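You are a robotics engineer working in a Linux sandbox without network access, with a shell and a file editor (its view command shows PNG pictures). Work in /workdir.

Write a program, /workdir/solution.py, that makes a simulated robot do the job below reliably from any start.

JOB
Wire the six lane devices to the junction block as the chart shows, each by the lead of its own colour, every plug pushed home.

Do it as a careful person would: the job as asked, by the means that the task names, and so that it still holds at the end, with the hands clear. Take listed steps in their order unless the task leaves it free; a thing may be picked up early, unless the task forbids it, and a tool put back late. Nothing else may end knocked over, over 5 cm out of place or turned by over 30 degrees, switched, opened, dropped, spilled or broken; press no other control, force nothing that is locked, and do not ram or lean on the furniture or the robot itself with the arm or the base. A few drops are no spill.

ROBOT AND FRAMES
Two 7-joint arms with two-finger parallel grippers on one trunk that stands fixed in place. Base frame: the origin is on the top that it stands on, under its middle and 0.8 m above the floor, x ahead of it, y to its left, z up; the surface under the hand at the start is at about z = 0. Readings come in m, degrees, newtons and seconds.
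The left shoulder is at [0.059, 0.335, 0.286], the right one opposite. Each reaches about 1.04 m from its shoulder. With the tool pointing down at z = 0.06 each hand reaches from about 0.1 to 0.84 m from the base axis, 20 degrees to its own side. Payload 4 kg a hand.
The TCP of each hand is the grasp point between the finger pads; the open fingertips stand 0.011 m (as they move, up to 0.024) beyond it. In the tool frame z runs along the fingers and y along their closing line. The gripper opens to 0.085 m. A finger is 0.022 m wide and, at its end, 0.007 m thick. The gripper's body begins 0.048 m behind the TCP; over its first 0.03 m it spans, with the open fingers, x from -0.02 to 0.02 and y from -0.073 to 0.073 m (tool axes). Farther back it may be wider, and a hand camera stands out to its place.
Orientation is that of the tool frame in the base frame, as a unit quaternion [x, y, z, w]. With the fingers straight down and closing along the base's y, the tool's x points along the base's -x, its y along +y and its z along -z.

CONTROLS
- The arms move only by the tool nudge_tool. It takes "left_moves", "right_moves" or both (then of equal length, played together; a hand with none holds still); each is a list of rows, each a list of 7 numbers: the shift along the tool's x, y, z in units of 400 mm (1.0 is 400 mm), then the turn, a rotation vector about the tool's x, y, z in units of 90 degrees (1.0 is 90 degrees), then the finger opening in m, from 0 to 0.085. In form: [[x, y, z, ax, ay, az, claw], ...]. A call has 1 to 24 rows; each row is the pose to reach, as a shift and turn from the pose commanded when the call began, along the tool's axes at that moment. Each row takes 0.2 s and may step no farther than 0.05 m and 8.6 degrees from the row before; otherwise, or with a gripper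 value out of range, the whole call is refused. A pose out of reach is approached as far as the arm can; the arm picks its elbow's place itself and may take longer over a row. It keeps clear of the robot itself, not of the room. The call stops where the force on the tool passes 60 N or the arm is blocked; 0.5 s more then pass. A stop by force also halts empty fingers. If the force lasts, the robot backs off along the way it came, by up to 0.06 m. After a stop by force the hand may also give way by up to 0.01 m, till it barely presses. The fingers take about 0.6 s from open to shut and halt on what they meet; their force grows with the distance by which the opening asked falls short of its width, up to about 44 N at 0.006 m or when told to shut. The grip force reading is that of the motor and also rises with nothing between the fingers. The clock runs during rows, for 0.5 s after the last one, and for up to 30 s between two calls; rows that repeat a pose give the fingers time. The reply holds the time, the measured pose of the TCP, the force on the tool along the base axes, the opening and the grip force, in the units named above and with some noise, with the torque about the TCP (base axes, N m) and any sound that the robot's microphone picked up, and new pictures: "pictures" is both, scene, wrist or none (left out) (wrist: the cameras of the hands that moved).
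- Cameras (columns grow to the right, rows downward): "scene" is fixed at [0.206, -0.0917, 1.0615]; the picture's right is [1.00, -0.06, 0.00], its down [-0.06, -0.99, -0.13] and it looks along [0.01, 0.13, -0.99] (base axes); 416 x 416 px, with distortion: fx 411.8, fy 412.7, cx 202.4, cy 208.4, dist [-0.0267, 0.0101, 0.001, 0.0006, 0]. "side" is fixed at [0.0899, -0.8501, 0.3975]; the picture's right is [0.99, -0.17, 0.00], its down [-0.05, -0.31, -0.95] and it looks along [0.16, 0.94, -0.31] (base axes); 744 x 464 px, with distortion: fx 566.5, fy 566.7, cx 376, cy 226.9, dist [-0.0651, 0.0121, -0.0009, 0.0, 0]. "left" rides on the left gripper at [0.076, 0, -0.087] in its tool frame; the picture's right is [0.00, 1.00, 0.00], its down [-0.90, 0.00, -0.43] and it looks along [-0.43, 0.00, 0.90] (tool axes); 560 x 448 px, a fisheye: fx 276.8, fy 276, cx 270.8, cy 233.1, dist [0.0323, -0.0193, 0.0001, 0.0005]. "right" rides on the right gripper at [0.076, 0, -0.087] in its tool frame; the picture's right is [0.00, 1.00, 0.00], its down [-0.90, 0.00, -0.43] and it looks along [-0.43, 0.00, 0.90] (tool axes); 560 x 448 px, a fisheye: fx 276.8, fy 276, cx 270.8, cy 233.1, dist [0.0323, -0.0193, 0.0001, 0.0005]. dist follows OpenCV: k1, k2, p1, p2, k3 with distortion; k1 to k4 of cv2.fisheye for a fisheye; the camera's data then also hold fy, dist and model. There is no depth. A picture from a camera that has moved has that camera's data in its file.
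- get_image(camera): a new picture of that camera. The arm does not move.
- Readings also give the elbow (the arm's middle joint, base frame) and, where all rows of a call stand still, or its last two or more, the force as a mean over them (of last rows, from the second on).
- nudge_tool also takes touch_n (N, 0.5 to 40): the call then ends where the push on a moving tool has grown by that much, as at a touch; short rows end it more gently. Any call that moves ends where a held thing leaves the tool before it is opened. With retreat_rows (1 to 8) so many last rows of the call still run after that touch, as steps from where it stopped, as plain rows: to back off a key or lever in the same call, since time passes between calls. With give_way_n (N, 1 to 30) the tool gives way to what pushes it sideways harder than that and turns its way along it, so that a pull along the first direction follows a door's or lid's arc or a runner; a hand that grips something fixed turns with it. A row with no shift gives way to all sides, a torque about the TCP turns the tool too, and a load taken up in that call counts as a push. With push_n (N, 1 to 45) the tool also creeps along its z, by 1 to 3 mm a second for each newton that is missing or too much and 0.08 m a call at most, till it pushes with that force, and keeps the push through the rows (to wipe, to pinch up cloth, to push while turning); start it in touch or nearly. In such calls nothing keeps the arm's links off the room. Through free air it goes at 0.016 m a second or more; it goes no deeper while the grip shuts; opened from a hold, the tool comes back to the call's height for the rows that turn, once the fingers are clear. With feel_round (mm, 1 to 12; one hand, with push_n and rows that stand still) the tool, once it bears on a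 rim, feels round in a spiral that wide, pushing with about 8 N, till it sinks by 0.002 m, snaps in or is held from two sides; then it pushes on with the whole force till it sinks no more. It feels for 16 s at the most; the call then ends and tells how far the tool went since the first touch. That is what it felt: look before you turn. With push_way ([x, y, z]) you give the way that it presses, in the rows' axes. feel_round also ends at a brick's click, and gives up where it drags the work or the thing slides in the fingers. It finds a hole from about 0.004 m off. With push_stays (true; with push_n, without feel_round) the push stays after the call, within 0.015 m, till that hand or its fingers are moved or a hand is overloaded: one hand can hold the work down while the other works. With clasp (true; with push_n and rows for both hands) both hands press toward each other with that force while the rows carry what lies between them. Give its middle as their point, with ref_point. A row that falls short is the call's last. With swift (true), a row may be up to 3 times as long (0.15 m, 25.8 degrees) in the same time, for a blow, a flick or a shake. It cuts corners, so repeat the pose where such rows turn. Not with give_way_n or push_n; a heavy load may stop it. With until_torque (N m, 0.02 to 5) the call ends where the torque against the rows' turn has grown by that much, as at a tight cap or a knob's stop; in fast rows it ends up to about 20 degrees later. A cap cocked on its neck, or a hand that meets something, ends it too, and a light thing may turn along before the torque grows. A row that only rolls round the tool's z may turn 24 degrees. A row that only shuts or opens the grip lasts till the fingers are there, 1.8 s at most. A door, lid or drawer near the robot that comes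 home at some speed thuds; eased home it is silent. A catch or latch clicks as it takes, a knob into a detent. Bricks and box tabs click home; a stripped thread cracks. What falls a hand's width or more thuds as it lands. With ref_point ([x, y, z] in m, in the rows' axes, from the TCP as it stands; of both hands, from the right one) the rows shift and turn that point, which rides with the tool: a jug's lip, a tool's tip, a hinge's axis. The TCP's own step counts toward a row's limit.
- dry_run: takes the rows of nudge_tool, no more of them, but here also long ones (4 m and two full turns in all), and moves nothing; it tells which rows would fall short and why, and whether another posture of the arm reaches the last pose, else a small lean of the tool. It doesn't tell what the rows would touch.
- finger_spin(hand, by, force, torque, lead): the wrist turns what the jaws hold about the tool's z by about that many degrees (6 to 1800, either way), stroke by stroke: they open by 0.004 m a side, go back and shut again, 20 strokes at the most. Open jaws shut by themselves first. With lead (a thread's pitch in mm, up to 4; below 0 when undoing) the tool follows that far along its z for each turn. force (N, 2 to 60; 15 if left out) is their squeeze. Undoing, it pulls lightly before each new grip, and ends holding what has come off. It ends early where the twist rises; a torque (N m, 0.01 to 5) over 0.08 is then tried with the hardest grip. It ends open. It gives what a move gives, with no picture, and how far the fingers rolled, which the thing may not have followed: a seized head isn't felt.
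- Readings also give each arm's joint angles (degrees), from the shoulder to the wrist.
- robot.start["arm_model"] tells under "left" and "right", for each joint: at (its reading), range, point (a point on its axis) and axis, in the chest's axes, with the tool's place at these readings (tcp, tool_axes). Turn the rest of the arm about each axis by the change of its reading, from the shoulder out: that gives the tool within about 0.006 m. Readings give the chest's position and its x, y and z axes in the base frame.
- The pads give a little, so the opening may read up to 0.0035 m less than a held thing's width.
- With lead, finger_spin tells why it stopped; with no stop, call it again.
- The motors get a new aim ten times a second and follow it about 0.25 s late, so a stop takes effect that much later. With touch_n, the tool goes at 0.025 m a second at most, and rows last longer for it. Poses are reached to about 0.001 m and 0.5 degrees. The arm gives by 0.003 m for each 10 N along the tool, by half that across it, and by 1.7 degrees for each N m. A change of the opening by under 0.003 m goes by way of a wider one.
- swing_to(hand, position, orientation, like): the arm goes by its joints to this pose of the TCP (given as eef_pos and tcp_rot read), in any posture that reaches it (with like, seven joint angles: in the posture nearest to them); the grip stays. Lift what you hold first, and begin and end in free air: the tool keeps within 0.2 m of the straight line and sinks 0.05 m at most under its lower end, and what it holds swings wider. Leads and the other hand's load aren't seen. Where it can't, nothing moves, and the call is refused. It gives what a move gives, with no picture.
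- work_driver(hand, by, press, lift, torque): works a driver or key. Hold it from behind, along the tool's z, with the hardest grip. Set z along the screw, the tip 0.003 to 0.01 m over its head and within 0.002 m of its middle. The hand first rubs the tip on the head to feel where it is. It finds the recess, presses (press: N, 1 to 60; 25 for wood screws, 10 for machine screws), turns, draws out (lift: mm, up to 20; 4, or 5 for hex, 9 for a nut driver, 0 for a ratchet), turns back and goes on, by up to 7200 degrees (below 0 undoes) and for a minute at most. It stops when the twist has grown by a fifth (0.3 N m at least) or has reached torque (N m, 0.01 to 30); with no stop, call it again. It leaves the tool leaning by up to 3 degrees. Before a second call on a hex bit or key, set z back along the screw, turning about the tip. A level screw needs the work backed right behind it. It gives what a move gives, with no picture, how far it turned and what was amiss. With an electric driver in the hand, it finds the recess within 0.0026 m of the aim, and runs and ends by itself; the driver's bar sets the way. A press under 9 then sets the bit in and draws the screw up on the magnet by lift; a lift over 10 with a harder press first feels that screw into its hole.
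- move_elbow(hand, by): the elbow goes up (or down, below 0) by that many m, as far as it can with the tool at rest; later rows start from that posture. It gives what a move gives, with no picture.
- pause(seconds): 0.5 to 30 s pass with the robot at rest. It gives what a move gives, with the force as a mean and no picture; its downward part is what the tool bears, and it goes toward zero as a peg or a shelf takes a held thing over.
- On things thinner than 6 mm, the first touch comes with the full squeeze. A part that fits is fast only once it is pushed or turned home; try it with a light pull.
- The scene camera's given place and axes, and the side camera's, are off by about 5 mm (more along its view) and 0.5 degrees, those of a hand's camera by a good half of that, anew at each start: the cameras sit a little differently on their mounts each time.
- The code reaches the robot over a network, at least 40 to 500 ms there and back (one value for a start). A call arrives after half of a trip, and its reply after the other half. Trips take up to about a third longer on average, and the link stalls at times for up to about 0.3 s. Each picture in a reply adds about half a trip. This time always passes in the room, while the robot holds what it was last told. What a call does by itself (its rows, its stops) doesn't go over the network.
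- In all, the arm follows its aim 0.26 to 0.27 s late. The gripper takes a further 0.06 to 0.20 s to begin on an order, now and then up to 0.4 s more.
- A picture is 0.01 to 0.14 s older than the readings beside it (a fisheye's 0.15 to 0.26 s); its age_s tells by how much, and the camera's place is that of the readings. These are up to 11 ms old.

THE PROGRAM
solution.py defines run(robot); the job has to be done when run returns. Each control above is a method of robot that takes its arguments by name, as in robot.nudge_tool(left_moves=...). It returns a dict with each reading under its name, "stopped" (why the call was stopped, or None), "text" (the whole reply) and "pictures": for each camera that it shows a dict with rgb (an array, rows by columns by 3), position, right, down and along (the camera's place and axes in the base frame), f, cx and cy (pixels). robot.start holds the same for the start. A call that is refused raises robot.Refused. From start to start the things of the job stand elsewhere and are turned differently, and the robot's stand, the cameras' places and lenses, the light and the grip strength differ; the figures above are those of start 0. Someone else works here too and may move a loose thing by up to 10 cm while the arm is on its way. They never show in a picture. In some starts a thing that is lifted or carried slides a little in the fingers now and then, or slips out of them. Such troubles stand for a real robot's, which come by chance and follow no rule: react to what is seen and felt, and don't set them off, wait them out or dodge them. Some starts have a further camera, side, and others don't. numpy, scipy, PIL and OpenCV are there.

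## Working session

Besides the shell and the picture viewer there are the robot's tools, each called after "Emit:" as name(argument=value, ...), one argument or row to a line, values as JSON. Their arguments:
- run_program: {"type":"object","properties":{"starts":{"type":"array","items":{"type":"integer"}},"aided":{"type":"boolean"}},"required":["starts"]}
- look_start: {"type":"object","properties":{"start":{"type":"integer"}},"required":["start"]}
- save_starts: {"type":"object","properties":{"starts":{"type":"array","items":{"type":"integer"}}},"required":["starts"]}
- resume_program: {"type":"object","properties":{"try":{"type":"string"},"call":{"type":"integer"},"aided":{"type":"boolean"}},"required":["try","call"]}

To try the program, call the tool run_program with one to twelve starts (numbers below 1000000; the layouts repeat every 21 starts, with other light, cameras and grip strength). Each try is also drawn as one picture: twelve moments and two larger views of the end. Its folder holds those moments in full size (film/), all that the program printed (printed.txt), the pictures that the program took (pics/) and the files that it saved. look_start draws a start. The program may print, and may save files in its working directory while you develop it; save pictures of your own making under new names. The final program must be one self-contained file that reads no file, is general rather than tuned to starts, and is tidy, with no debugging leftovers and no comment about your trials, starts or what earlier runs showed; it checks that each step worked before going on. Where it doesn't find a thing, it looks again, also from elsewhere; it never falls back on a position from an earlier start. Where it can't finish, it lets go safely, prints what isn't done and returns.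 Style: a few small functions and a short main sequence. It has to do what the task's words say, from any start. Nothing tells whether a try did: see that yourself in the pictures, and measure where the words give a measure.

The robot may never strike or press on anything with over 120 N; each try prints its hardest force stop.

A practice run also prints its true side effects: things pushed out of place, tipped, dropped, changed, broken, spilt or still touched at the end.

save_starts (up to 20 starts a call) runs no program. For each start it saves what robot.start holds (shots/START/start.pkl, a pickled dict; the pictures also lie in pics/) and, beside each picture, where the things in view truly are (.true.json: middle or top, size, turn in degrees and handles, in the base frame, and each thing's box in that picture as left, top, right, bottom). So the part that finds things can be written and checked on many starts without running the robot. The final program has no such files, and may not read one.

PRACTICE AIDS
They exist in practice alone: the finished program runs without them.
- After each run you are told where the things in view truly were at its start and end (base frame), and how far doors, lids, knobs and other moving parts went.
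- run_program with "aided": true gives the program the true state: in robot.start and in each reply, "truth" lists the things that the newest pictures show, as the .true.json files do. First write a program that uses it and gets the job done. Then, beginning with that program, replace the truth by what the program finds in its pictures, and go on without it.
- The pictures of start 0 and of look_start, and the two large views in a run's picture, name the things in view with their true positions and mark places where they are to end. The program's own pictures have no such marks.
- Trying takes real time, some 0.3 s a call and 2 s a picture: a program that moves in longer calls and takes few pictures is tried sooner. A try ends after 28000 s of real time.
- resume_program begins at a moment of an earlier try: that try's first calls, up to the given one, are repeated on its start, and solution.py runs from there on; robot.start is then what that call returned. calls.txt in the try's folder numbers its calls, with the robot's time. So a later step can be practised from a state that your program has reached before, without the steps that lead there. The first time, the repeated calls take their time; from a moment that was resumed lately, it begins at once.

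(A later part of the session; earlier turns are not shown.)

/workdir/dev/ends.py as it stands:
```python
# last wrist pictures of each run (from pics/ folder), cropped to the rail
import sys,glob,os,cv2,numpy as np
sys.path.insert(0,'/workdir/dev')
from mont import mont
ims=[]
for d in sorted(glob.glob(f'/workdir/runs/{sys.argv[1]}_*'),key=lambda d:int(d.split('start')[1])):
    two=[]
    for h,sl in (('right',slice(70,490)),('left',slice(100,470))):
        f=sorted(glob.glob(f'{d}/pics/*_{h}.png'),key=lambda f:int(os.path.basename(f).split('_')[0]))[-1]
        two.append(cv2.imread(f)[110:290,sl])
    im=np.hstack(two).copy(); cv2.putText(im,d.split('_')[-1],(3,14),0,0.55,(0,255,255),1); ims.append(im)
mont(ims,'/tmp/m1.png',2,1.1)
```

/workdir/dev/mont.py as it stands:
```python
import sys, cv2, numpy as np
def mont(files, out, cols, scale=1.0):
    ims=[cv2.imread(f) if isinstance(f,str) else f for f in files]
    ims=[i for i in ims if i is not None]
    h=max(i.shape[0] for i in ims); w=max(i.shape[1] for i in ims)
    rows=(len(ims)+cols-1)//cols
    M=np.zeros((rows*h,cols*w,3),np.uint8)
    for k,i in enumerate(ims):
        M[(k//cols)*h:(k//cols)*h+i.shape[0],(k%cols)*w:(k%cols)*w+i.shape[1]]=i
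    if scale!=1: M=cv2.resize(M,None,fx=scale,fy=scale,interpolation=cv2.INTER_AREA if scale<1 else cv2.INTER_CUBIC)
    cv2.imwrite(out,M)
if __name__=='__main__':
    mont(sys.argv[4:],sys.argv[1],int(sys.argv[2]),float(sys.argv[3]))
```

View /tmp/m1.png

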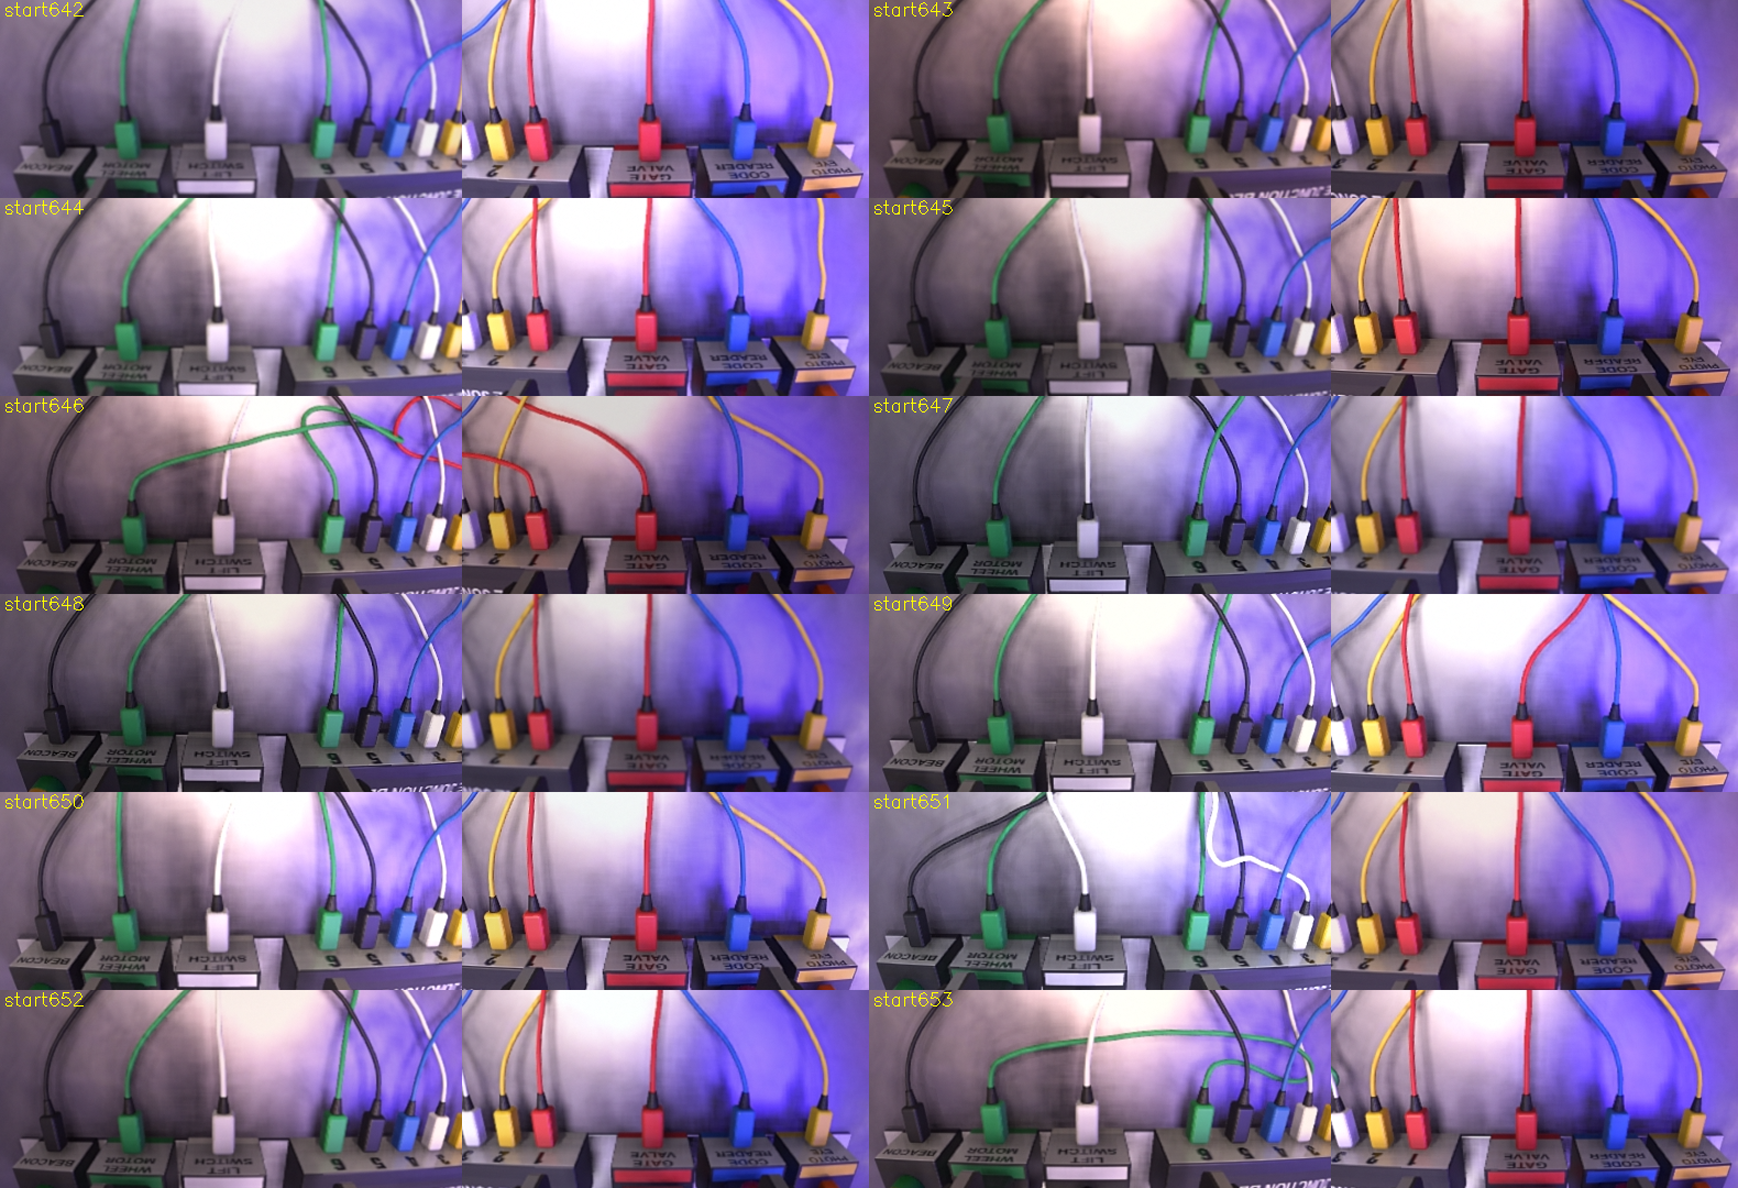

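Emit:
run_program(
  starts=[654,655,656,657,658,659,660,661,662,123457,654338,987006],
)

```text
start 654: the program ran to its end; ended at 854 s after 413 calls; force stops 0; side effects: none; picture: runs/030_start654/film.png
truly, at the start (base frame, m): yellow lead middle [0.166, 0.122, 0.003]; yellow plug middle [0.281, 0.179, 0.008], turned -82.0 degrees; yellow plug middle [0.292, 0.099, 0.008], turned -82.0 degrees; blue lead middle [0.207, 0.362, 0.003]; blue plug middle [0.335, 0.35, 0.008], turned -113.0 degrees; blue plug middle [0.303, 0.277, 0.008], turned -113.0 degrees; red lead middle [0.198, 0.008, 0.003]; red plug middle [0.315, 0.062, 0.008], turned -84.0 degrees; red plug middle [0.324, -0.018, 0.008], turned -84.0 degrees; white lead middle [0.22, -0.259, 0.004]; white plug middle [0.332, -0.184, 0.008], turned -75.0 degrees; white plug middle [0.342, -0.267, 0.009], turned -70.0 degrees; green lead middle [0.199, -0.093, 0.003]; green plug middle [0.324, -0.062, 0.008], turned -94.0 degrees; green plug middle [0.318, -0.141, 0.008], turned -94.0 degrees; black lead middle [0.221, -0.286, 0.005]
truly, at the end (base frame, m): yellow lead middle [0.279, 0.14, 0.014]; yellow plug middle [0.383, 0.27, 0.029], turned -90.0 degrees; yellow plug middle [0.383, 0.012, 0.03], turned -92.0 degrees; blue lead middle [0.278, 0.066, 0.017]; blue plug middle [0.383, 0.2, 0.03], turned -90.0 degrees; blue plug middle [0.383, -0.057, 0.03], turned -90.0 degrees; red lead middle [0.262, 0.09, 0.012]; red plug middle [0.383, 0.13, 0.03], turned -90.0 degrees; red plug middle [0.383, 0.045, 0.03], turned -91.0 degrees; white lead middle [0.272, -0.137, 0.015]; white plug middle [0.383, -0.023, 0.03], turned -91.0 degrees; white plug middle [0.382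, -0.21, 0.03], turned -90.0 degrees; green lead middle [0.269, -0.182, 0.014]; green plug middle [0.383, -0.125, 0.029], turned -90.0 degrees; green plug middle [0.383, -0.28, 0.03], turned -90.0 degrees; black lead middle [0.279, -0.218, 0.016]
All six leads are wired as the chart shows.

start 655: the program ran to its end; ended at 702 s after 373 calls; force stops 0; side effects: none; picture: runs/030_start655/film.png
truly, at the start (base frame, m): yellow lead middle [0.246, 0.123, 0.004]; yellow plug middle [0.35, 0.198, 0.008], turned -72.0 degrees; yellow plug middle [0.374, 0.122, 0.008], turned -74.0 degrees; blue lead middle [0.259, 0.298, 0.003]; blue plug middle [0.38, 0.34, 0.008], turned -89.0 degrees; blue plug middle [0.382, 0.26, 0.008], turned -89.0 degrees; red lead middle [0.32, 0.076, 0.003]; red plug middle [0.448, 0.079, 0.008], turned -107.0 degrees; red plug middle [0.425, 0.002, 0.008], turned -107.0 degrees; white lead middle [0.305, -0.124, 0.003]; white plug middle [0.442, -0.112, 0.008], turned -96.0 degrees; white plug middle [0.407, -0.181, 0.008], turned -98.0 degrees; green lead middle [0.307, -0.098, 0.004]; green plug middle [0.43, -0.062, 0.008], turned -91.0 degrees; green plug middle [0.429, -0.141, 0.008], turned -92.0 degrees; black lead middle [0.304, -0.362, 0.003]
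truly, at the end (base frame, m): yellow lead middle [0.379, 0.139, 0.015]; yellow plug middle [0.483, 0.27, 0.03], turned -90.0 degrees; yellow plug middle [0.483, 0.011, 0.03], turned -90.0 degrees; blue lead middle [0.378, 0.072, 0.017]; blue plug middle [0.483, 0.2, 0.03], turned -90.0 degrees; blue plug middle [0.483, -0.057, 0.03], turned -91.0 degrees; red lead middle [0.363, 0.092, 0.011]; red plug middle [0.483, 0.13, 0.03], turned -90.0 degrees; red plug middle [0.483, 0.045, 0.03], turned -90.0 degrees; white lead middle [0.368, -0.116, 0.013]; white plug middle [0.483, -0.023, 0.03], turned -90.0 degrees; white plug middle [0.482, -0.21, 0.029], turned -90.0 degrees; green lead middle [0.365, -0.204, 0.012]; green plug middle [0.483, -0.125, 0.03], turned -90.0 degrees; green plug middle [0.483, -0.28, 0.03], turned -90.0 degrees; black lead middle [0.378, -0.221, 0.017]
All six leads are wired as the chart shows.

start 656: the program ran to its end; ended at 890 s after 412 calls; force stops 0; side effects: none; picture: runs/030_start656/film.png
truly, at the start (base frame, m): yellow lead middle [0.171, 0.057, 0.003]; yellow plug middle [0.299, 0.043, 0.008], turned -114.0 degrees; yellow plug middle [0.266, -0.03, 0.008], turned -114.0 degrees; blue lead middle [0.196, 0.189, 0.003]; blue plug middle [0.304, 0.258, 0.008], turned -75.0 degrees; blue plug middle [0.324, 0.181, 0.008], turned -75.0 degrees; red lead middle [0.278, 0.007, 0.007]; red plug middle [0.391, 0.058, 0.008], turned -81.0 degrees; red plug middle [0.403, -0.021, 0.008], turned -81.0 degrees; white lead middle [0.122, -0.188, 0.003]; white plug middle [0.245, -0.151, 0.008], turned -91.0 degrees; white plug middle [0.244, -0.231, 0.008], turned -91.0 degrees; green lead middle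 [0.272, -0.146, 0.003]; green plug middle [0.399, -0.099, 0.008], turned -99.0 degrees; green plug middle [0.387, -0.178, 0.008], turned -99.0 degrees; black lead middle [0.278, -0.302, 0.003]
truly, at the end (base frame, m): yellow lead middle [0.329, 0.09, 0.016]; yellow plug middle [0.433, 0.22, 0.03], turned -90.0 degrees; yellow plug middle [0.433, -0.039, 0.03], turned -90.0 degrees; blue lead middle [0.328, 0.021, 0.017]; blue plug middle [0.433, 0.15, 0.03], turned -90.0 degrees; blue plug middle [0.433, -0.107, 0.03], turned -90.0 degrees; red lead middle [0.314, 0.04, 0.012]; red plug middle [0.433, 0.08, 0.03], turned -90.0 degrees; red plug middle [0.433, -0.005, 0.03], turned -90.0 degrees; white lead middle [0.318, -0.163, 0.013]; white plug middle [0.432, -0.072, 0.03], turned -92.0 degrees; white plug middle [0.433, -0.26, 0.03], turned -90.0 degrees; green lead middle [0.326, -0.273, 0.03]; green plug middle [0.433, -0.175, 0.03], turned -91.0 degrees; green plug middle [0.433, -0.33, 0.03], turned -90.0 degrees; black lead middle [0.331, -0.278, 0.041]
All six leads are wired as the chart shows.

start 657: the program ran to its end; ended at 904 s after 394 calls; force stops 0; side effects: none; picture: runs/030_start657/film.png
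truly, at the start (base frame, m): yellow lead middle [0.142, 0.041, 0.003]; yellow plug middle [0.253, 0.105, 0.008], turned -78.0 degrees; yellow plug middle [0.27, 0.026, 0.008], turned -78.0 degrees; blue lead middle [0.263, 0.196, 0.003]; blue plug middle [0.348, 0.292, 0.008], turned -60.0 degrees; blue plug middle [0.388, 0.222, 0.008], turned -60.0 degrees; red lead middle [0.195, -0.062, 0.003]; red plug middle [0.318, -0.03, 0.008], turned -93.0 degrees; red plug middle [0.315, -0.11, 0.008], turned -94.0 degrees; white lead middle [0.231, -0.228, 0.003]; white plug middle [0.355, -0.195, 0.008], turned -93.0 degrees; white plug middle [0.351, -0.275, 0.008], turned -93.0 degrees; green lead middle [0.226, -0.098, 0.004]; green plug middle [0.352, -0.068, 0.008], turned -95.0 degrees; green plug middle [0.345, -0.148, 0.008], turned -95.0 degrees; black lead middle [0.256, -0.374, 0.003]
truly, at the end (base frame, m): yellow lead middle [0.379, 0.162, 0.039]; yellow plug middle [0.433, 0.27, 0.03], turned -90.0 degrees; yellow plug middle [0.432, 0.012, 0.03], turned -92.0 degrees; blue lead middle [0.328, 0.073, 0.013]; blue plug middle [0.433, 0.2, 0.03], turned -90.0 degrees; blue plug middle [0.432, -0.056, 0.03], turned -92.0 degrees; red lead middle [0.339, 0.032, 0.015]; red plug middle [0.433, 0.13, 0.03], turned -90.0 degrees; red plug middle [0.433, 0.045, 0.03], turned -90.0 degrees; white lead middle [0.318, -0.117, 0.014]; white plug middle [0.432, -0.023, 0.03], turned -92.0 degrees; white plug middle [0.433, -0.21, 0.03], turned -90.0 degrees; green lead middle [0.353, -0.143, 0.02]; green plug middle [0.433, -0.125, 0.03], turned -90.0 degrees; green plug middle [0.433, -0.28, 0.03], turned -90.0 degrees; black lead middle [0.329, -0.22, 0.015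]
All six leads are wired as the chart shows.

start 658: the program ran to its end; ended at 799 s after 375 calls; force stops 0; side effects: none; picture: runs/030_start658/film.png
truly, at the start (base frame, m): yellow lead middle [0.173, 0.166, 0.003]; yellow plug middle [0.288, 0.222, 0.008], turned -82.0 degrees; yellow plug middle [0.3, 0.143, 0.008], turned -82.0 degrees; blue lead middle [0.272, 0.28, 0.003]; blue plug middle [0.364, 0.37, 0.008], turned -64.0 degrees; blue plug middle [0.399, 0.298, 0.008], turned -64.0 degrees; red lead middle [0.194, -0.01, 0.004]; red plug middle [0.315, 0.034, 0.008], turned -87.0 degrees; red plug middle [0.318, -0.046, 0.008], turned -89.0 degrees; white lead middle [0.248, -0.209, 0.003]; white plug middle [0.355, -0.137, 0.008], turned -74.0 degrees; white plug middle [0.377, -0.214, 0.008], turned -74.0 degrees; green lead middle [0.266, -0.069, 0.003]; green plug middle [0.377, -0.005, 0.008], turned -81.0 degrees; green plug middle [0.393, -0.083, 0.008], turned -80.0 degrees; black lead middle [0.209, -0.336, 0.003]
truly, at the end (base frame, m): yellow lead middle [0.329, 0.191, 0.013]; yellow plug middle [0.433, 0.32, 0.03], turned -90.0 degrees; yellow plug middle [0.433, 0.062, 0.03], turned -92.0 degrees; blue lead middle [0.328, 0.123, 0.015]; blue plug middle [0.433, 0.25, 0.03], turned -90.0 degrees; blue plug middle [0.433, -0.006, 0.03], turned -92.0 degrees; red lead middle [0.312, 0.14, 0.014]; red plug middle [0.433, 0.18, 0.03], turned -90.0 degrees; red plug middle [0.433, 0.095, 0.03], turned -92.0 degrees; white lead middle [0.318, -0.067, 0.014]; white plug middle [0.433, 0.027, 0.03], turned -91.0 degrees; white plug middle [0.433, -0.16, 0.03], turned -90.0 degrees; green lead middle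 [0.315, -0.151, 0.012]; green plug middle [0.433, -0.075, 0.03], turned -90.0 degrees; green plug middle [0.433, -0.23, 0.03], turned -90.0 degrees; black lead middle [0.329, -0.17, 0.017]
All six leads are wired as the chart shows.

start 659: the program ran to its end; ended at 751 s after 388 calls; force stops 0; side effects: none; picture: runs/030_start659/film.png
truly, at the start (base frame, m): yellow lead middle [0.176, 0.02, 0.003]; yellow plug middle [0.302, 0.05, 0.008], turned -95.0 degrees; yellow plug middle [0.294, -0.029, 0.008], turned -95.0 degrees; blue lead middle [0.106, 0.107, 0.003]; blue plug middle [0.204, 0.187, 0.008], turned -66.0 degrees; blue plug middle [0.235, 0.113, 0.008], turned -72.0 degrees; red lead middle [0.206, -0.026, 0.004]; red plug middle [0.328, 0.012, 0.008], turned -90.0 degrees; red plug middle [0.328, -0.068, 0.008], turned -90.0 degrees; white lead middle [0.099, -0.141, 0.003]; white plug middle [0.227, -0.155, 0.008], turned -114.0 degrees; white plug middle [0.194, -0.228, 0.008], turned -114.0 degrees; green lead middle [0.208, -0.247, 0.003]; green plug middle [0.311, -0.171, 0.008], turned -72.0 degrees; green plug middle [0.337, -0.247, 0.008], turned -72.0 degrees; black lead middle [0.229, -0.473, 0.003]
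truly, at the end (base frame, m): yellow lead middle [0.283, 0.078, 0.016]; yellow plug middle [0.383, 0.22, 0.03], turned -90.0 degrees; yellow plug middle [0.383, -0.039, 0.03], turned -91.0 degrees; blue lead middle [0.279, 0.032, 0.018]; blue plug middle [0.383, 0.15, 0.03], turned -90.0 degrees; blue plug middle [0.383, -0.106, 0.03], turned -92.0 degrees; red lead middle [0.262, 0.042, 0.012]; red plug middle [0.383, 0.08, 0.03], turned -90.0 degrees; red plug middle [0.383, -0.005, 0.03], turned -91.0 degrees; white lead middle [0.268, -0.166, 0.013]; white plug middle [0.383, -0.073, 0.03], turned -90.0 degrees; white plug middle [0.383, -0.26, 0.03], turned -90.0 degrees; green lead middle [0.265, -0.254, 0.012]; green plug middle [0.383, -0.175, 0.03], turned -90.0 degrees; green plug middle [0.382, -0.33, 0.029], turned -90.0 degrees; black lead middle [0.279, -0.27, 0.017]
All six leads are wired as the chart shows.

start 660: the program ran to its end; ended at 855 s after 401 calls; force stops 0; side effects: none; picture: runs/030_start660/film.png
truly, at the start (base frame, m): yellow lead middle [0.203, 0.157, 0.006]; yellow plug middle [0.326, 0.194, 0.009], turned -86.0 degrees; yellow plug middle [0.323, 0.116, 0.008], turned -95.0 degrees; blue lead middle [0.258, 0.219, 0.005]; blue plug middle [0.334, 0.324, 0.008], turned -53.0 degrees; blue plug middle [0.38, 0.259, 0.008], turned -57.0 degrees; red lead middle [0.27, 0.147, 0.003]; red plug middle [0.4, 0.136, 0.008], turned -112.0 degrees; red plug middle [0.366, 0.064, 0.008], turned -113.0 degrees; white lead middle [0.19, -0.235, 0.003]; white plug middle [0.311, -0.193, 0.008], turned -89.0 degrees; white plug middle [0.313, -0.273, 0.008], turned -89.0 degrees; green lead middle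 [0.22, 0.002, 0.003]; green plug middle [0.348, 0.007, 0.008], turned -106.0 degrees; green plug middle [0.326, -0.07, 0.008], turned -106.0 degrees; black lead middle [0.229, -0.345, 0.003]
truly, at the end (base frame, m): yellow lead middle [0.328, 0.14, 0.015]; yellow plug middle [0.433, 0.27, 0.03], turned -90.0 degrees; yellow plug middle [0.433, 0.012, 0.03], turned -92.0 degrees; blue lead middle [0.328, 0.072, 0.017]; blue plug middle [0.433, 0.2, 0.029], turned -90.0 degrees; blue plug middle [0.432, -0.057, 0.029], turned -91.0 degrees; red lead middle [0.313, 0.097, 0.011]; red plug middle [0.433, 0.13, 0.029], turned -90.0 degrees; red plug middle [0.432, 0.046, 0.03], turned -92.0 degrees; white lead middle [0.318, -0.116, 0.012]; white plug middle [0.433, -0.023, 0.03], turned -92.0 degrees; white plug middle [0.432, -0.21, 0.029], turned -90.0 degrees; green lead middle [0.315, -0.202, 0.012]; green plug middle [0.432, -0.125, 0.029], turned -90.0 degrees; green plug middle [0.432, -0.28, 0.029], turned -90.0 degrees; black lead middle [0.329, -0.22, 0.016]
All six leads are wired as the chart shows.

start 661: the program ran to its end; ended at 723 s after 393 calls; force stops 0; side effects: none; picture: runs/030_start661/film.png
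truly, at the start (base frame, m): yellow lead middle [0.229, 0.122, 0.004]; yellow plug middle [0.358, 0.126, 0.008], turned -104.0 degrees; yellow plug middle [0.334, 0.051, 0.008], turned -107.0 degrees; blue lead middle [0.308, 0.135, 0.003]; blue plug middle [0.41, 0.206, 0.008], turned -81.0 degrees; blue plug middle [0.441, 0.129, 0.008], turned -73.0 degrees; red lead middle [0.326, -0.018, 0.003]; red plug middle [0.448, 0.021, 0.008], turned -90.0 degrees; red plug middle [0.448, -0.059, 0.008], turned -90.0 degrees; white lead middle [0.291, -0.29, 0.003]; white plug middle [0.409, -0.239, 0.008], turned -85.0 degrees; white plug middle [0.416, -0.319, 0.008], turned -85.0 degrees; green lead middle [0.266, -0.15, 0.003]; green plug middle [0.389, -0.114, 0.008], turned -92.0 degrees; green plug middle [0.387, -0.194, 0.008], turned -92.0 degrees; black lead middle [0.273, -0.452, 0.003]
truly, at the end (base frame, m): yellow lead middle [0.381, 0.085, 0.015]; yellow plug middle [0.483, 0.22, 0.03], turned -90.0 degrees; yellow plug middle [0.483, -0.039, 0.03], turned -91.0 degrees; blue lead middle [0.383, 0.04, 0.017]; blue plug middle [0.483, 0.15, 0.03], turned -90.0 degrees; blue plug middle [0.483, -0.107, 0.03], turned -92.0 degrees; red lead middle [0.377, 0.065, 0.011]; red plug middle [0.483, 0.08, 0.03], turned -90.0 degrees; red plug middle [0.483, -0.005, 0.03], turned -90.0 degrees; white lead middle [0.372, -0.186, 0.014]; white plug middle [0.483, -0.073, 0.03], turned -90.0 degrees; white plug middle [0.483, -0.26, 0.03], turned -90.0 degrees; green lead middle [0.37, -0.233, 0.014]; green plug middle [0.483, -0.175, 0.03], turned -90.0 degrees; green plug middle [0.482, -0.33, 0.03], turned -90.0 degrees; black lead middle [0.379, -0.269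, 0.018]
All six leads are wired as the chart shows.

start 662: the program ran to its end; ended at 745 s after 385 calls; force stops 0; side effects: none; picture: runs/030_start662/film.png
truly, at the start (base frame, m): yellow lead middle [0.31, 0.158, 0.003]; yellow plug middle [0.443, 0.182, 0.008], turned -112.0 degrees; yellow plug middle [0.413, 0.108, 0.008], turned -112.0 degrees; blue lead middle [0.229, 0.224, 0.003]; blue plug middle [0.335, 0.296, 0.008], turned -74.0 degrees; blue plug middle [0.358, 0.219, 0.008], turned -74.0 degrees; red lead middle [0.26, 0.021, 0.003]; red plug middle [0.382, 0.065, 0.008], turned -88.0 degrees; red plug middle [0.383, -0.015, 0.008], turned -88.0 degrees; white lead middle [0.287, -0.218, 0.003]; white plug middle [0.41, -0.183, 0.008], turned -92.0 degrees; white plug middle [0.407, -0.263, 0.008], turned -92.0 degrees; green lead middle [0.332, -0.075, 0.003]; green plug middle [0.457, -0.036, 0.008], turned -91.0 degrees; green plug middle [0.452, -0.115, 0.008], turned -89.0 degrees; black lead middle [0.306, -0.349, 0.003]
truly, at the end (base frame, m): yellow lead middle [0.385, 0.126, 0.015]; yellow plug middle [0.482, 0.27, 0.029], turned -90.0 degrees; yellow plug middle [0.483, 0.011, 0.03], turned -90.0 degrees; blue lead middle [0.378, 0.076, 0.014]; blue plug middle [0.483, 0.2, 0.03], turned -90.0 degrees; blue plug middle [0.482, -0.057, 0.029], turned -91.0 degrees; red lead middle [0.362, 0.084, 0.013]; red plug middle [0.482, 0.13, 0.029], turned -90.0 degrees; red plug middle [0.483, 0.045, 0.03], turned -90.0 degrees; white lead middle [0.368, -0.117, 0.013]; white plug middle [0.482, -0.022, 0.03], turned -92.0 degrees; white plug middle [0.482, -0.21, 0.029], turned -90.0 degrees;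 green lead middle [0.365, -0.201, 0.012]; green plug middle [0.483, -0.125, 0.029], turned -90.0 degrees; green plug middle [0.483, -0.28, 0.029], turned -90.0 degrees; black lead middle [0.379, -0.22, 0.016]
All six leads are wired as the chart shows.

start 123457: the program ran to its end; ended at 752 s after 391 calls; force stops 0; side effects: none; picture: runs/030_start123457/film.png
truly, at the start (base frame, m): yellow lead middle [0.152, 0.072, 0.004]; yellow plug middle [0.271, 0.139, 0.008], turned -74.0 degrees; yellow plug middle [0.27, 0.063, 0.008], turned -71.0 degrees; blue lead middle [0.195, 0.193, 0.003]; blue plug middle [0.296, 0.271, 0.008], turned -70.0 degrees; blue plug middle [0.324, 0.196, 0.008], turned -69.0 degrees; red lead middle [0.223, 0.044, 0.003]; red plug middle [0.328, 0.11, 0.008], turned -79.0 degrees; red plug middle [0.356, 0.033, 0.008], turned -79.0 degrees; white lead middle [0.111, -0.075, 0.003]; white plug middle [0.238, -0.063, 0.008], turned -103.0 degrees; white plug middle [0.221, -0.141, 0.008], turned -103.0 degrees; green lead middle [0.229, -0.082, 0.003]; green plug middle [0.337, -0.013, 0.008], turned -75.0 degrees; green plug middle [0.358, -0.091, 0.008], turned -75.0 degrees; black lead middle [0.187, -0.237, 0.003]
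truly, at the end (base frame, m): yellow lead middle [0.28, 0.191, 0.014]; yellow plug middle [0.383, 0.32, 0.03], turned -90.0 degrees; yellow plug middle [0.383, 0.061, 0.03], turned -91.0 degrees; blue lead middle [0.278, 0.122, 0.014]; blue plug middle [0.383, 0.25, 0.029], turned -90.0 degrees; blue plug middle [0.383, -0.007, 0.029], turned -90.0 degrees; red lead middle [0.275, 0.173, 0.012]; red plug middle [0.383, 0.18, 0.029], turned -90.0 degrees; red plug middle [0.383, 0.095, 0.03], turned -90.0 degrees; white lead middle [0.27, -0.081, 0.013]; white plug middle [0.383, 0.027, 0.03], turned -90.0 degrees; white plug middle [0.383, -0.16, 0.03], turned -90.0 degrees; green lead middle [0.269, -0.13, 0.016]; green plug middle [0.383, -0.075, 0.029], turned -90.0 degrees; green plug middle [0.383, -0.23, 0.03], turned -90.0 degrees; black lead middle [0.279, -0.17, 0.015]
All six leads are wired as the chart shows.

start 654338: the program ran to its end; ended at 814 s after 425 calls; force stops 0; side effects: none; picture: runs/030_start654338/film.png
truly, at the start (base frame, m): yellow lead middle [0.279, 0.129, 0.003]; yellow plug middle [0.406, 0.146, 0.008], turned -100.0 degrees; yellow plug middle [0.392, 0.067, 0.008], turned -100.0 degrees; blue lead middle [0.281, 0.289, 0.003]; blue plug middle [0.406, 0.318, 0.008], turned -95.0 degrees; blue plug middle [0.399, 0.238, 0.008], turned -95.0 degrees; red lead middle [0.233, -0.052, 0.003]; red plug middle [0.34, 0.02, 0.008], turned -74.0 degrees; red plug middle [0.362, -0.057, 0.008], turned -74.0 degrees; white lead middle [0.173, -0.228, 0.003]; white plug middle [0.289, -0.175, 0.008], turned -82.0 degrees; white plug middle [0.299, -0.255, 0.008], turned -84.0 degrees; green lead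 middle [0.258, -0.148, 0.004]; green plug middle [0.377, -0.096, 0.008], turned -89.0 degrees; green plug middle [0.379, -0.176, 0.008], turned -89.0 degrees; black lead middle [0.202, -0.337, 0.003]
truly, at the end (base frame, m): yellow lead middle [0.329, 0.086, 0.013]; yellow plug middle [0.433, 0.22, 0.03], turned -90.0 degrees; yellow plug middle [0.433, -0.039, 0.03], turned -90.0 degrees; blue lead middle [0.328, 0.022, 0.019]; blue plug middle [0.432, 0.15, 0.031], turned -90.0 degrees; blue plug middle [0.433, -0.107, 0.03], turned -90.0 degrees; red lead middle [0.312, 0.037, 0.014]; red plug middle [0.433, 0.08, 0.03], turned -90.0 degrees; red plug middle [0.433, -0.005, 0.03], turned -90.0 degrees; white lead middle [0.318, -0.167, 0.012]; white plug middle [0.433, -0.073, 0.03], turned -90.0 degrees; white plug middle [0.433, -0.26, 0.03], turned -90.0 degrees; green lead middle [0.316, -0.258, 0.012]; green plug middle [0.433, -0.175, 0.03], turned -90.0 degrees; green plug middle [0.433, -0.33, 0.03], turned -90.0 degrees; black lead middle [0.329, -0.269, 0.016]
All six leads are wired as the chart shows.

start 987006: the program ran to its end; ended at 758 s after 385 calls; force stops 0; side effects: none; picture: runs/030_start987006/film.png
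truly, at the start (base frame, m): yellow lead middle [0.142, 0.041, 0.003]; yellow plug middle [0.253, 0.105, 0.008], turned -78.0 degrees; yellow plug middle [0.27, 0.026, 0.008], turned -78.0 degrees; blue lead middle [0.263, 0.196, 0.003]; blue plug middle [0.348, 0.292, 0.008], turned -60.0 degrees; blue plug middle [0.388, 0.222, 0.008], turned -60.0 degrees; red lead middle [0.195, -0.062, 0.003]; red plug middle [0.318, -0.03, 0.008], turned -93.0 degrees; red plug middle [0.315, -0.11, 0.008], turned -94.0 degrees; white lead middle [0.231, -0.228, 0.003]; white plug middle [0.355, -0.195, 0.008], turned -93.0 degrees; white plug middle [0.351, -0.275, 0.008], turned -93.0 degrees; green lead middle [0.226, -0.098, 0.004]; green plug middle [0.352, -0.068, 0.008], turned -95.0 degrees; green plug middle [0.345, -0.148, 0.008], turned -95.0 degrees; black lead middle [0.256, -0.374, 0.003]
truly, at the end (base frame, m): yellow lead middle [0.377, 0.152, 0.024]; yellow plug middle [0.433, 0.27, 0.03], turned -90.0 degrees; yellow plug middle [0.433, 0.011, 0.029], turned -90.0 degrees; blue lead middle [0.335, 0.089, 0.019]; blue plug middle [0.433, 0.2, 0.029], turned -90.0 degrees; blue plug middle [0.433, -0.057, 0.03], turned -91.0 degrees; red lead middle [0.339, 0.031, 0.014]; red plug middle [0.433, 0.13, 0.03], turned -90.0 degrees; red plug middle [0.433, 0.045, 0.029], turned -90.0 degrees; white lead middle [0.318, -0.117, 0.013]; white plug middle [0.433, -0.023, 0.03], turned -91.0 degrees; white plug middle [0.432, -0.21, 0.03], turned -90.0 degrees; green lead middle [0.351, -0.145, 0.018]; green plug middle [0.433, -0.125, 0.03], turned -90.0 degrees; green plug middle [0.432, -0.28, 0.029], turned -91.0 degrees; black lead middle [0.329, -0.221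, 0.015]
All six leads are wired as the chart shows.
```

```bash
cd /workdir; python3 dev/ends.py 030; for d in runs/029_* runs/030_*; do echo -n "$d: "; grep -io "pop\|thud\|left the tool\|leaves the tool\|slid[a-z]*\|slip[a-z]*\|crack" $d/calls.txt | sort | uniq -c | tr '\n' ' '; cat $d/printed.txt | tr '\n' ' '; echo; done; head -c 900 runs/030_start654/calls.txt
```

```text
runs/029_start642: All six leads are wired as the chart shows. 
runs/029_start643: All six leads are wired as the chart shows. 
runs/029_start644: All six leads are wired as the chart shows. 
runs/029_start645: All six leads are wired as the chart shows. 
runs/029_start646: All six leads are wired as the chart shows. 
runs/029_start647: All six leads are wired as the chart shows. 
runs/029_start648: All six leads are wired as the chart shows. 
runs/029_start649: All six leads are wired as the chart shows. 
runs/029_start650: All six leads are wired as the chart shows. 
runs/029_start651: All six leads are wired as the chart shows. 
runs/029_start652: All six leads are wired as the chart shows. 
runs/029_start653: All six leads are wired as the chart shows. 
runs/030_start123457: All six leads are wired as the chart shows. 
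runs/030_start654: All six leads are wired as the chart shows. 
runs/030_start654338: All six leads are wired as the chart shows. 
runs/030_start655: All six leads are wired as the chart shows. 
runs/030_start656: All six leads are wired as the chart shows. 
runs/030_start657: All six leads are wired as the chart shows. 
runs/030_start658: All six leads are wired as the chart shows. 
runs/030_start659: All six leads are wired as the chart shows. 
runs/030_start660: All six leads are wired as the chart shows. 
runs/030_start661: All six leads are wired as the chart shows. 
runs/030_start662: All six leads are wired as the chart shows. 
runs/030_start987006: All six leads are wired as the chart shows. 
1 2.3 s nudge_tool
2 11.1 s nudge_tool
3 13.5 s nudge_tool
4 16.7 s nudge_tool
5 19.4 s nudge_tool
6 27.9 s nudge_tool
7 31.0 s swing_to
8 31.2 s get_image
9 35.0 s swing_to
10 37.8 s nudge_tool
11 45.6 s nudge_tool
12 45.9 s dry_run
13 48.7 s nudge_tool
14 49.0 s get_image
15 49.9 s dry_run
16 51.5 s nudge_tool
17 53.8 s nudge_tool
18 55.5 s nudge_tool
19 57.2 s nudge_tool
20 59.9 s nudge_tool
21 64.3 s nudge_tool
22 65.9 s nudge_tool
23 68.6 s nudge_tool
24 70.0 s nudge_tool
25 71.5 s nudge_tool
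26 72.8 s nudge_tool
27 74.2 s nudge_tool
28 75.8 s nudge_tool
29 78.9 s nudge_tool
30 81.0 s nudge_tool
31 89.9 s nudge_tool
32 90.1 s dry_run
33 93.3 s nudge_tool
34 93.5 s get_image
35 94.3 s dry_run
36 95.9 s nudge_tool
37 97.1 s nudge_tool
38 99.5 s nudge_tool
39 101.1 s nudge_tool
40 102.7 s nudge_tool
41 105.3 s nudge_tool
42 109.2 s nudge_tool
43 110.8 s nudge_tool
44 112.0 s nudge_tool
```

View /tmp/m1.png

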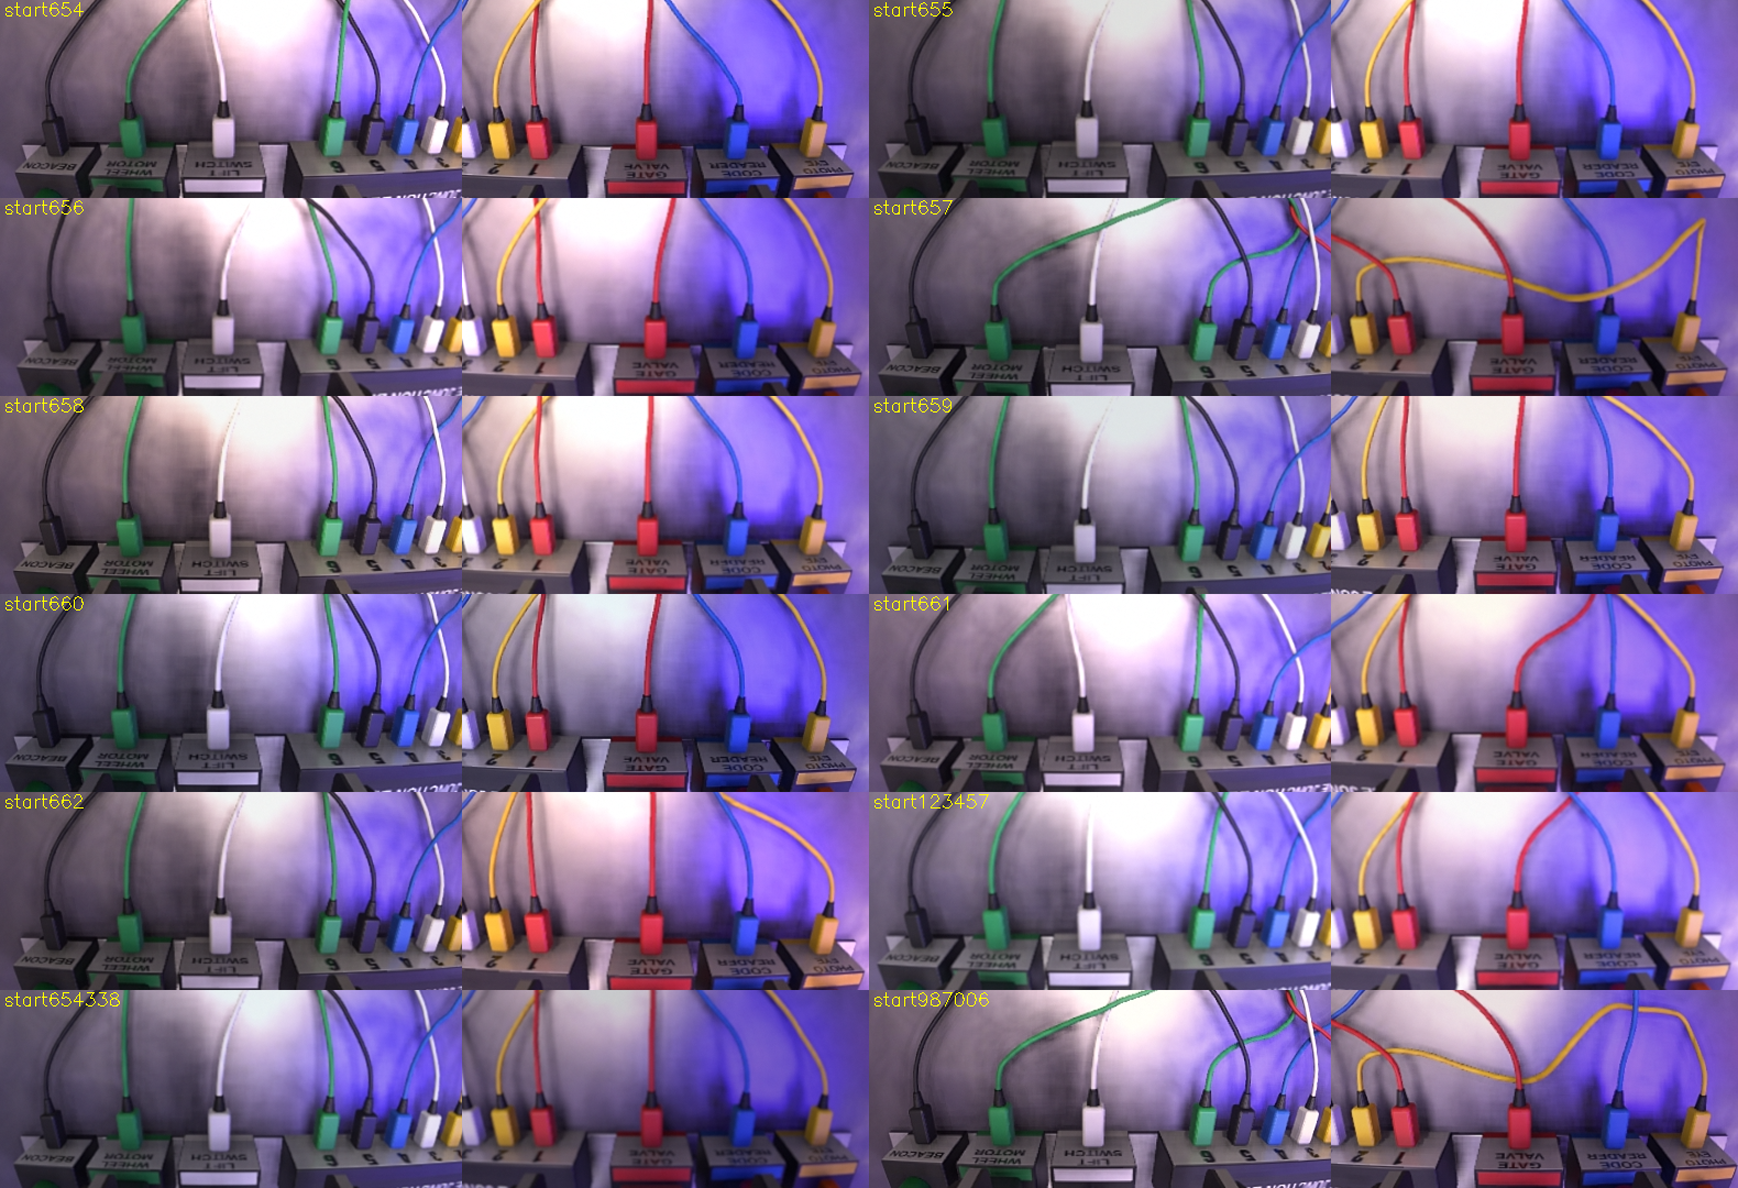

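```bash
cd /workdir; cmp solution.py dev/final_v10.py && echo "solution = tested file"; grep -n "open(\|truth\|LOGP\|DEBUG\|pickle\|import " solution.py; grep -n "#" solution.py | grep -v "# ----" ; python3 -m pyflakes solution.py 2>&1 | head; python3 - <<'EOF'
import glob,re
for d in sorted(glob.glob('/workdir/runs/029_*')+glob.glob('/workdir/runs/030_*')):
    names=[l.split()[3] for l in open(d+'/calls.txt') if len(l.split())>3]
    s=''.join({'nudge_tool':'n','dry_run':'d','get_image':'g','swing_to':'s'}.get(n,'?') for n in names)
    print(d.split('_')[-1],'hover pictures',s.count('g')-1,'grasp attempts',len(re.findall('gd+nnnn',s)),end=' | ')
EOF
```

```text
solution = tested file
7:from collections import Counter, deque, namedtuple
8:from functools import lru_cache
9:from itertools import permutations, product
10:from types import SimpleNamespace
12:import cv2
13:import numpy as np
14:from scipy.ndimage import maximum_filter
15:from scipy.optimize import least_squares, linear_sum_assignment
16:from scipy.spatial.distance import cdist
17:from scipy.spatial.transform import Rotation
21:UPPER_ARM, FOREARM, WRIST = 0.421, 0.314, 0.31   # the last from the wrist's middle to the TCP
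22:POSTURE = [-25, 25, -65, 125, 35, 50, 120]       # joint angles with room to move all over the bench
23:OPEN, GAP, SHUT = 0.085, 0.024, 0.0              # GAP clears a plug and fits between two plugs in the block
25:STIFFNESS = 1600                                 # N/m, of the arm across the tool
28:# The rail's frame: x into the socket faces, y to the left, origin on the bench under the block's middle.
34:BAND_Z, FACE_Z = 0.013, 0.023                    # on a device's front: its coloured band, and plain grey above it
35:CHART_ROW = np.array([0.108, 0, 0.274])          # the middle of the chart's first row
37:LAMP = np.array([[-0.41, 0.52, 0.7], [-0.31, 1.5, 0.8]])   # corners of the gantry's lamp, near the left elbow
45:Entry = namedtuple("Entry", "path opening along behind")   # behind: how far from the plug its cord is taken, or 0
233:# A plug's pose is (x, y, z, yaw, pitch) of its body's middle; its own x runs from the boot to the pin.
732:    for mate in seated_poses(job, colour):   # a taut cord would pull the lead's other plug out
898:    if not behind and entry.along < 0.016:   # draw the pin out from under the cords that were brushed forward
961:        if len(job.seated) == 12:   # a cord can draw its plug a little way out, unheard and unseen
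python3.13: No module named pyflakes
start642 hover pictures 12 grasp attempts 12 | start643 hover pictures 13 grasp attempts 13 | start644 hover pictures 12 grasp attempts 12 | start645 hover pictures 13 grasp attempts 13 | start646 hover pictures 12 grasp attempts 12 | start647 hover pictures 14 grasp attempts 14 | start648 hover pictures 12 grasp attempts 12 | start649 hover pictures 12 grasp attempts 12 | start650 hover pictures 12 grasp attempts 12 | start651 hover pictures 13 grasp attempts 13 | start652 hover pictures 12 grasp attempts 12 | start653 hover pictures 15 grasp attempts 15 | start123457 hover pictures 13 grasp attempts 13 | start654 hover pictures 13 grasp attempts 13 | start654338 hover pictures 14 grasp attempts 14 | start655 hover pictures 12 grasp attempts 12 | start656 hover pictures 17 grasp attempts 13 | start657 hover pictures 12 grasp attempts 12 | start658 hover pictures 12 grasp attempts 12 | start659 hover pictures 13 grasp attempts 13 | start660 hover pictures 13 grasp attempts 13 | start661 hover pictures 13 grasp attempts 13 | start662 hover pictures 12 grasp attempts 12 | start987006 hover pictures 12 grasp attempts 12 | 
```

View /workdir/runs/030_start657/film.png

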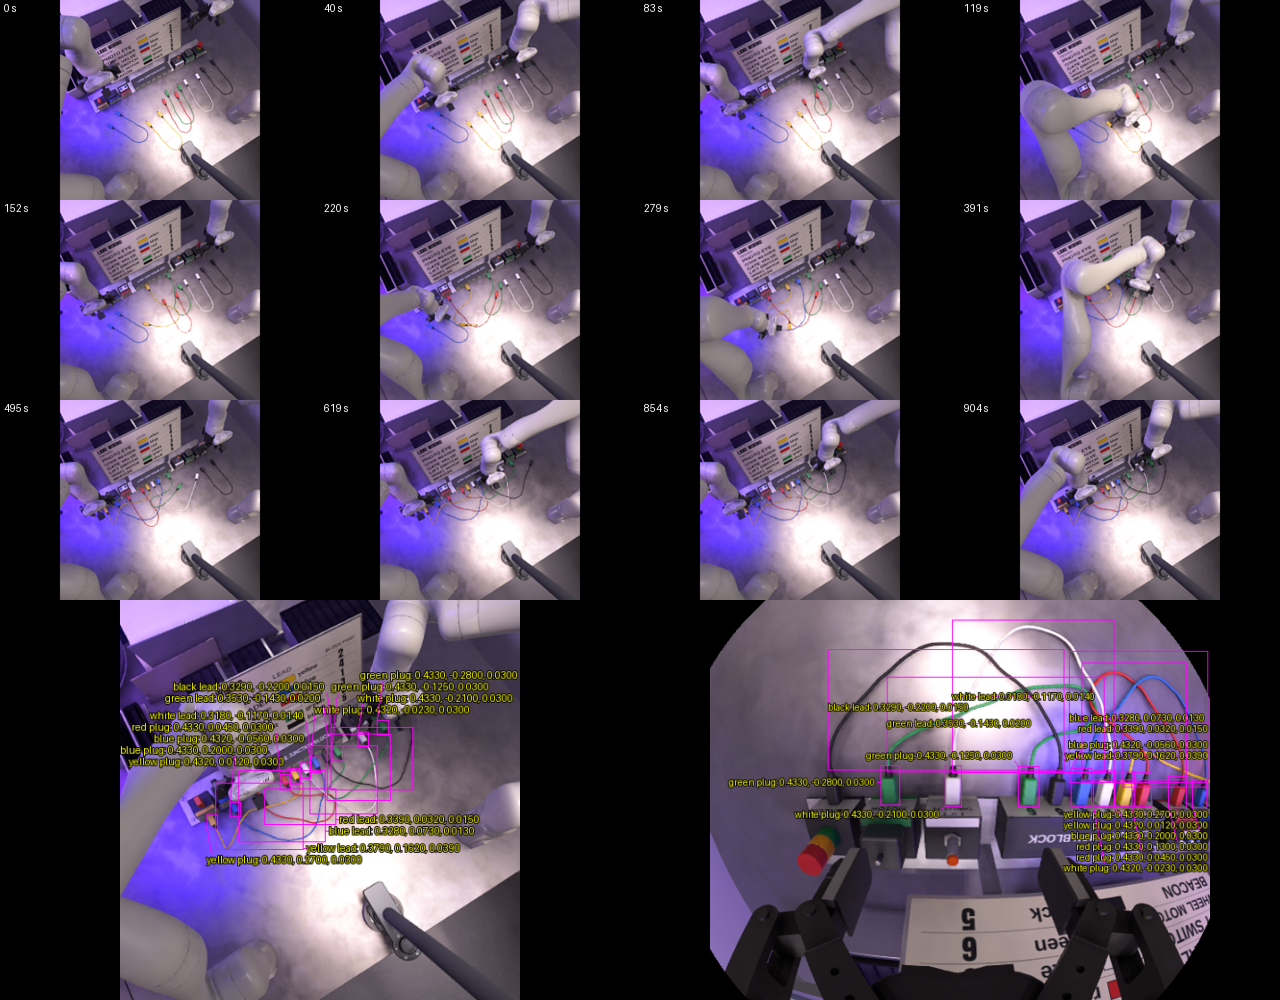

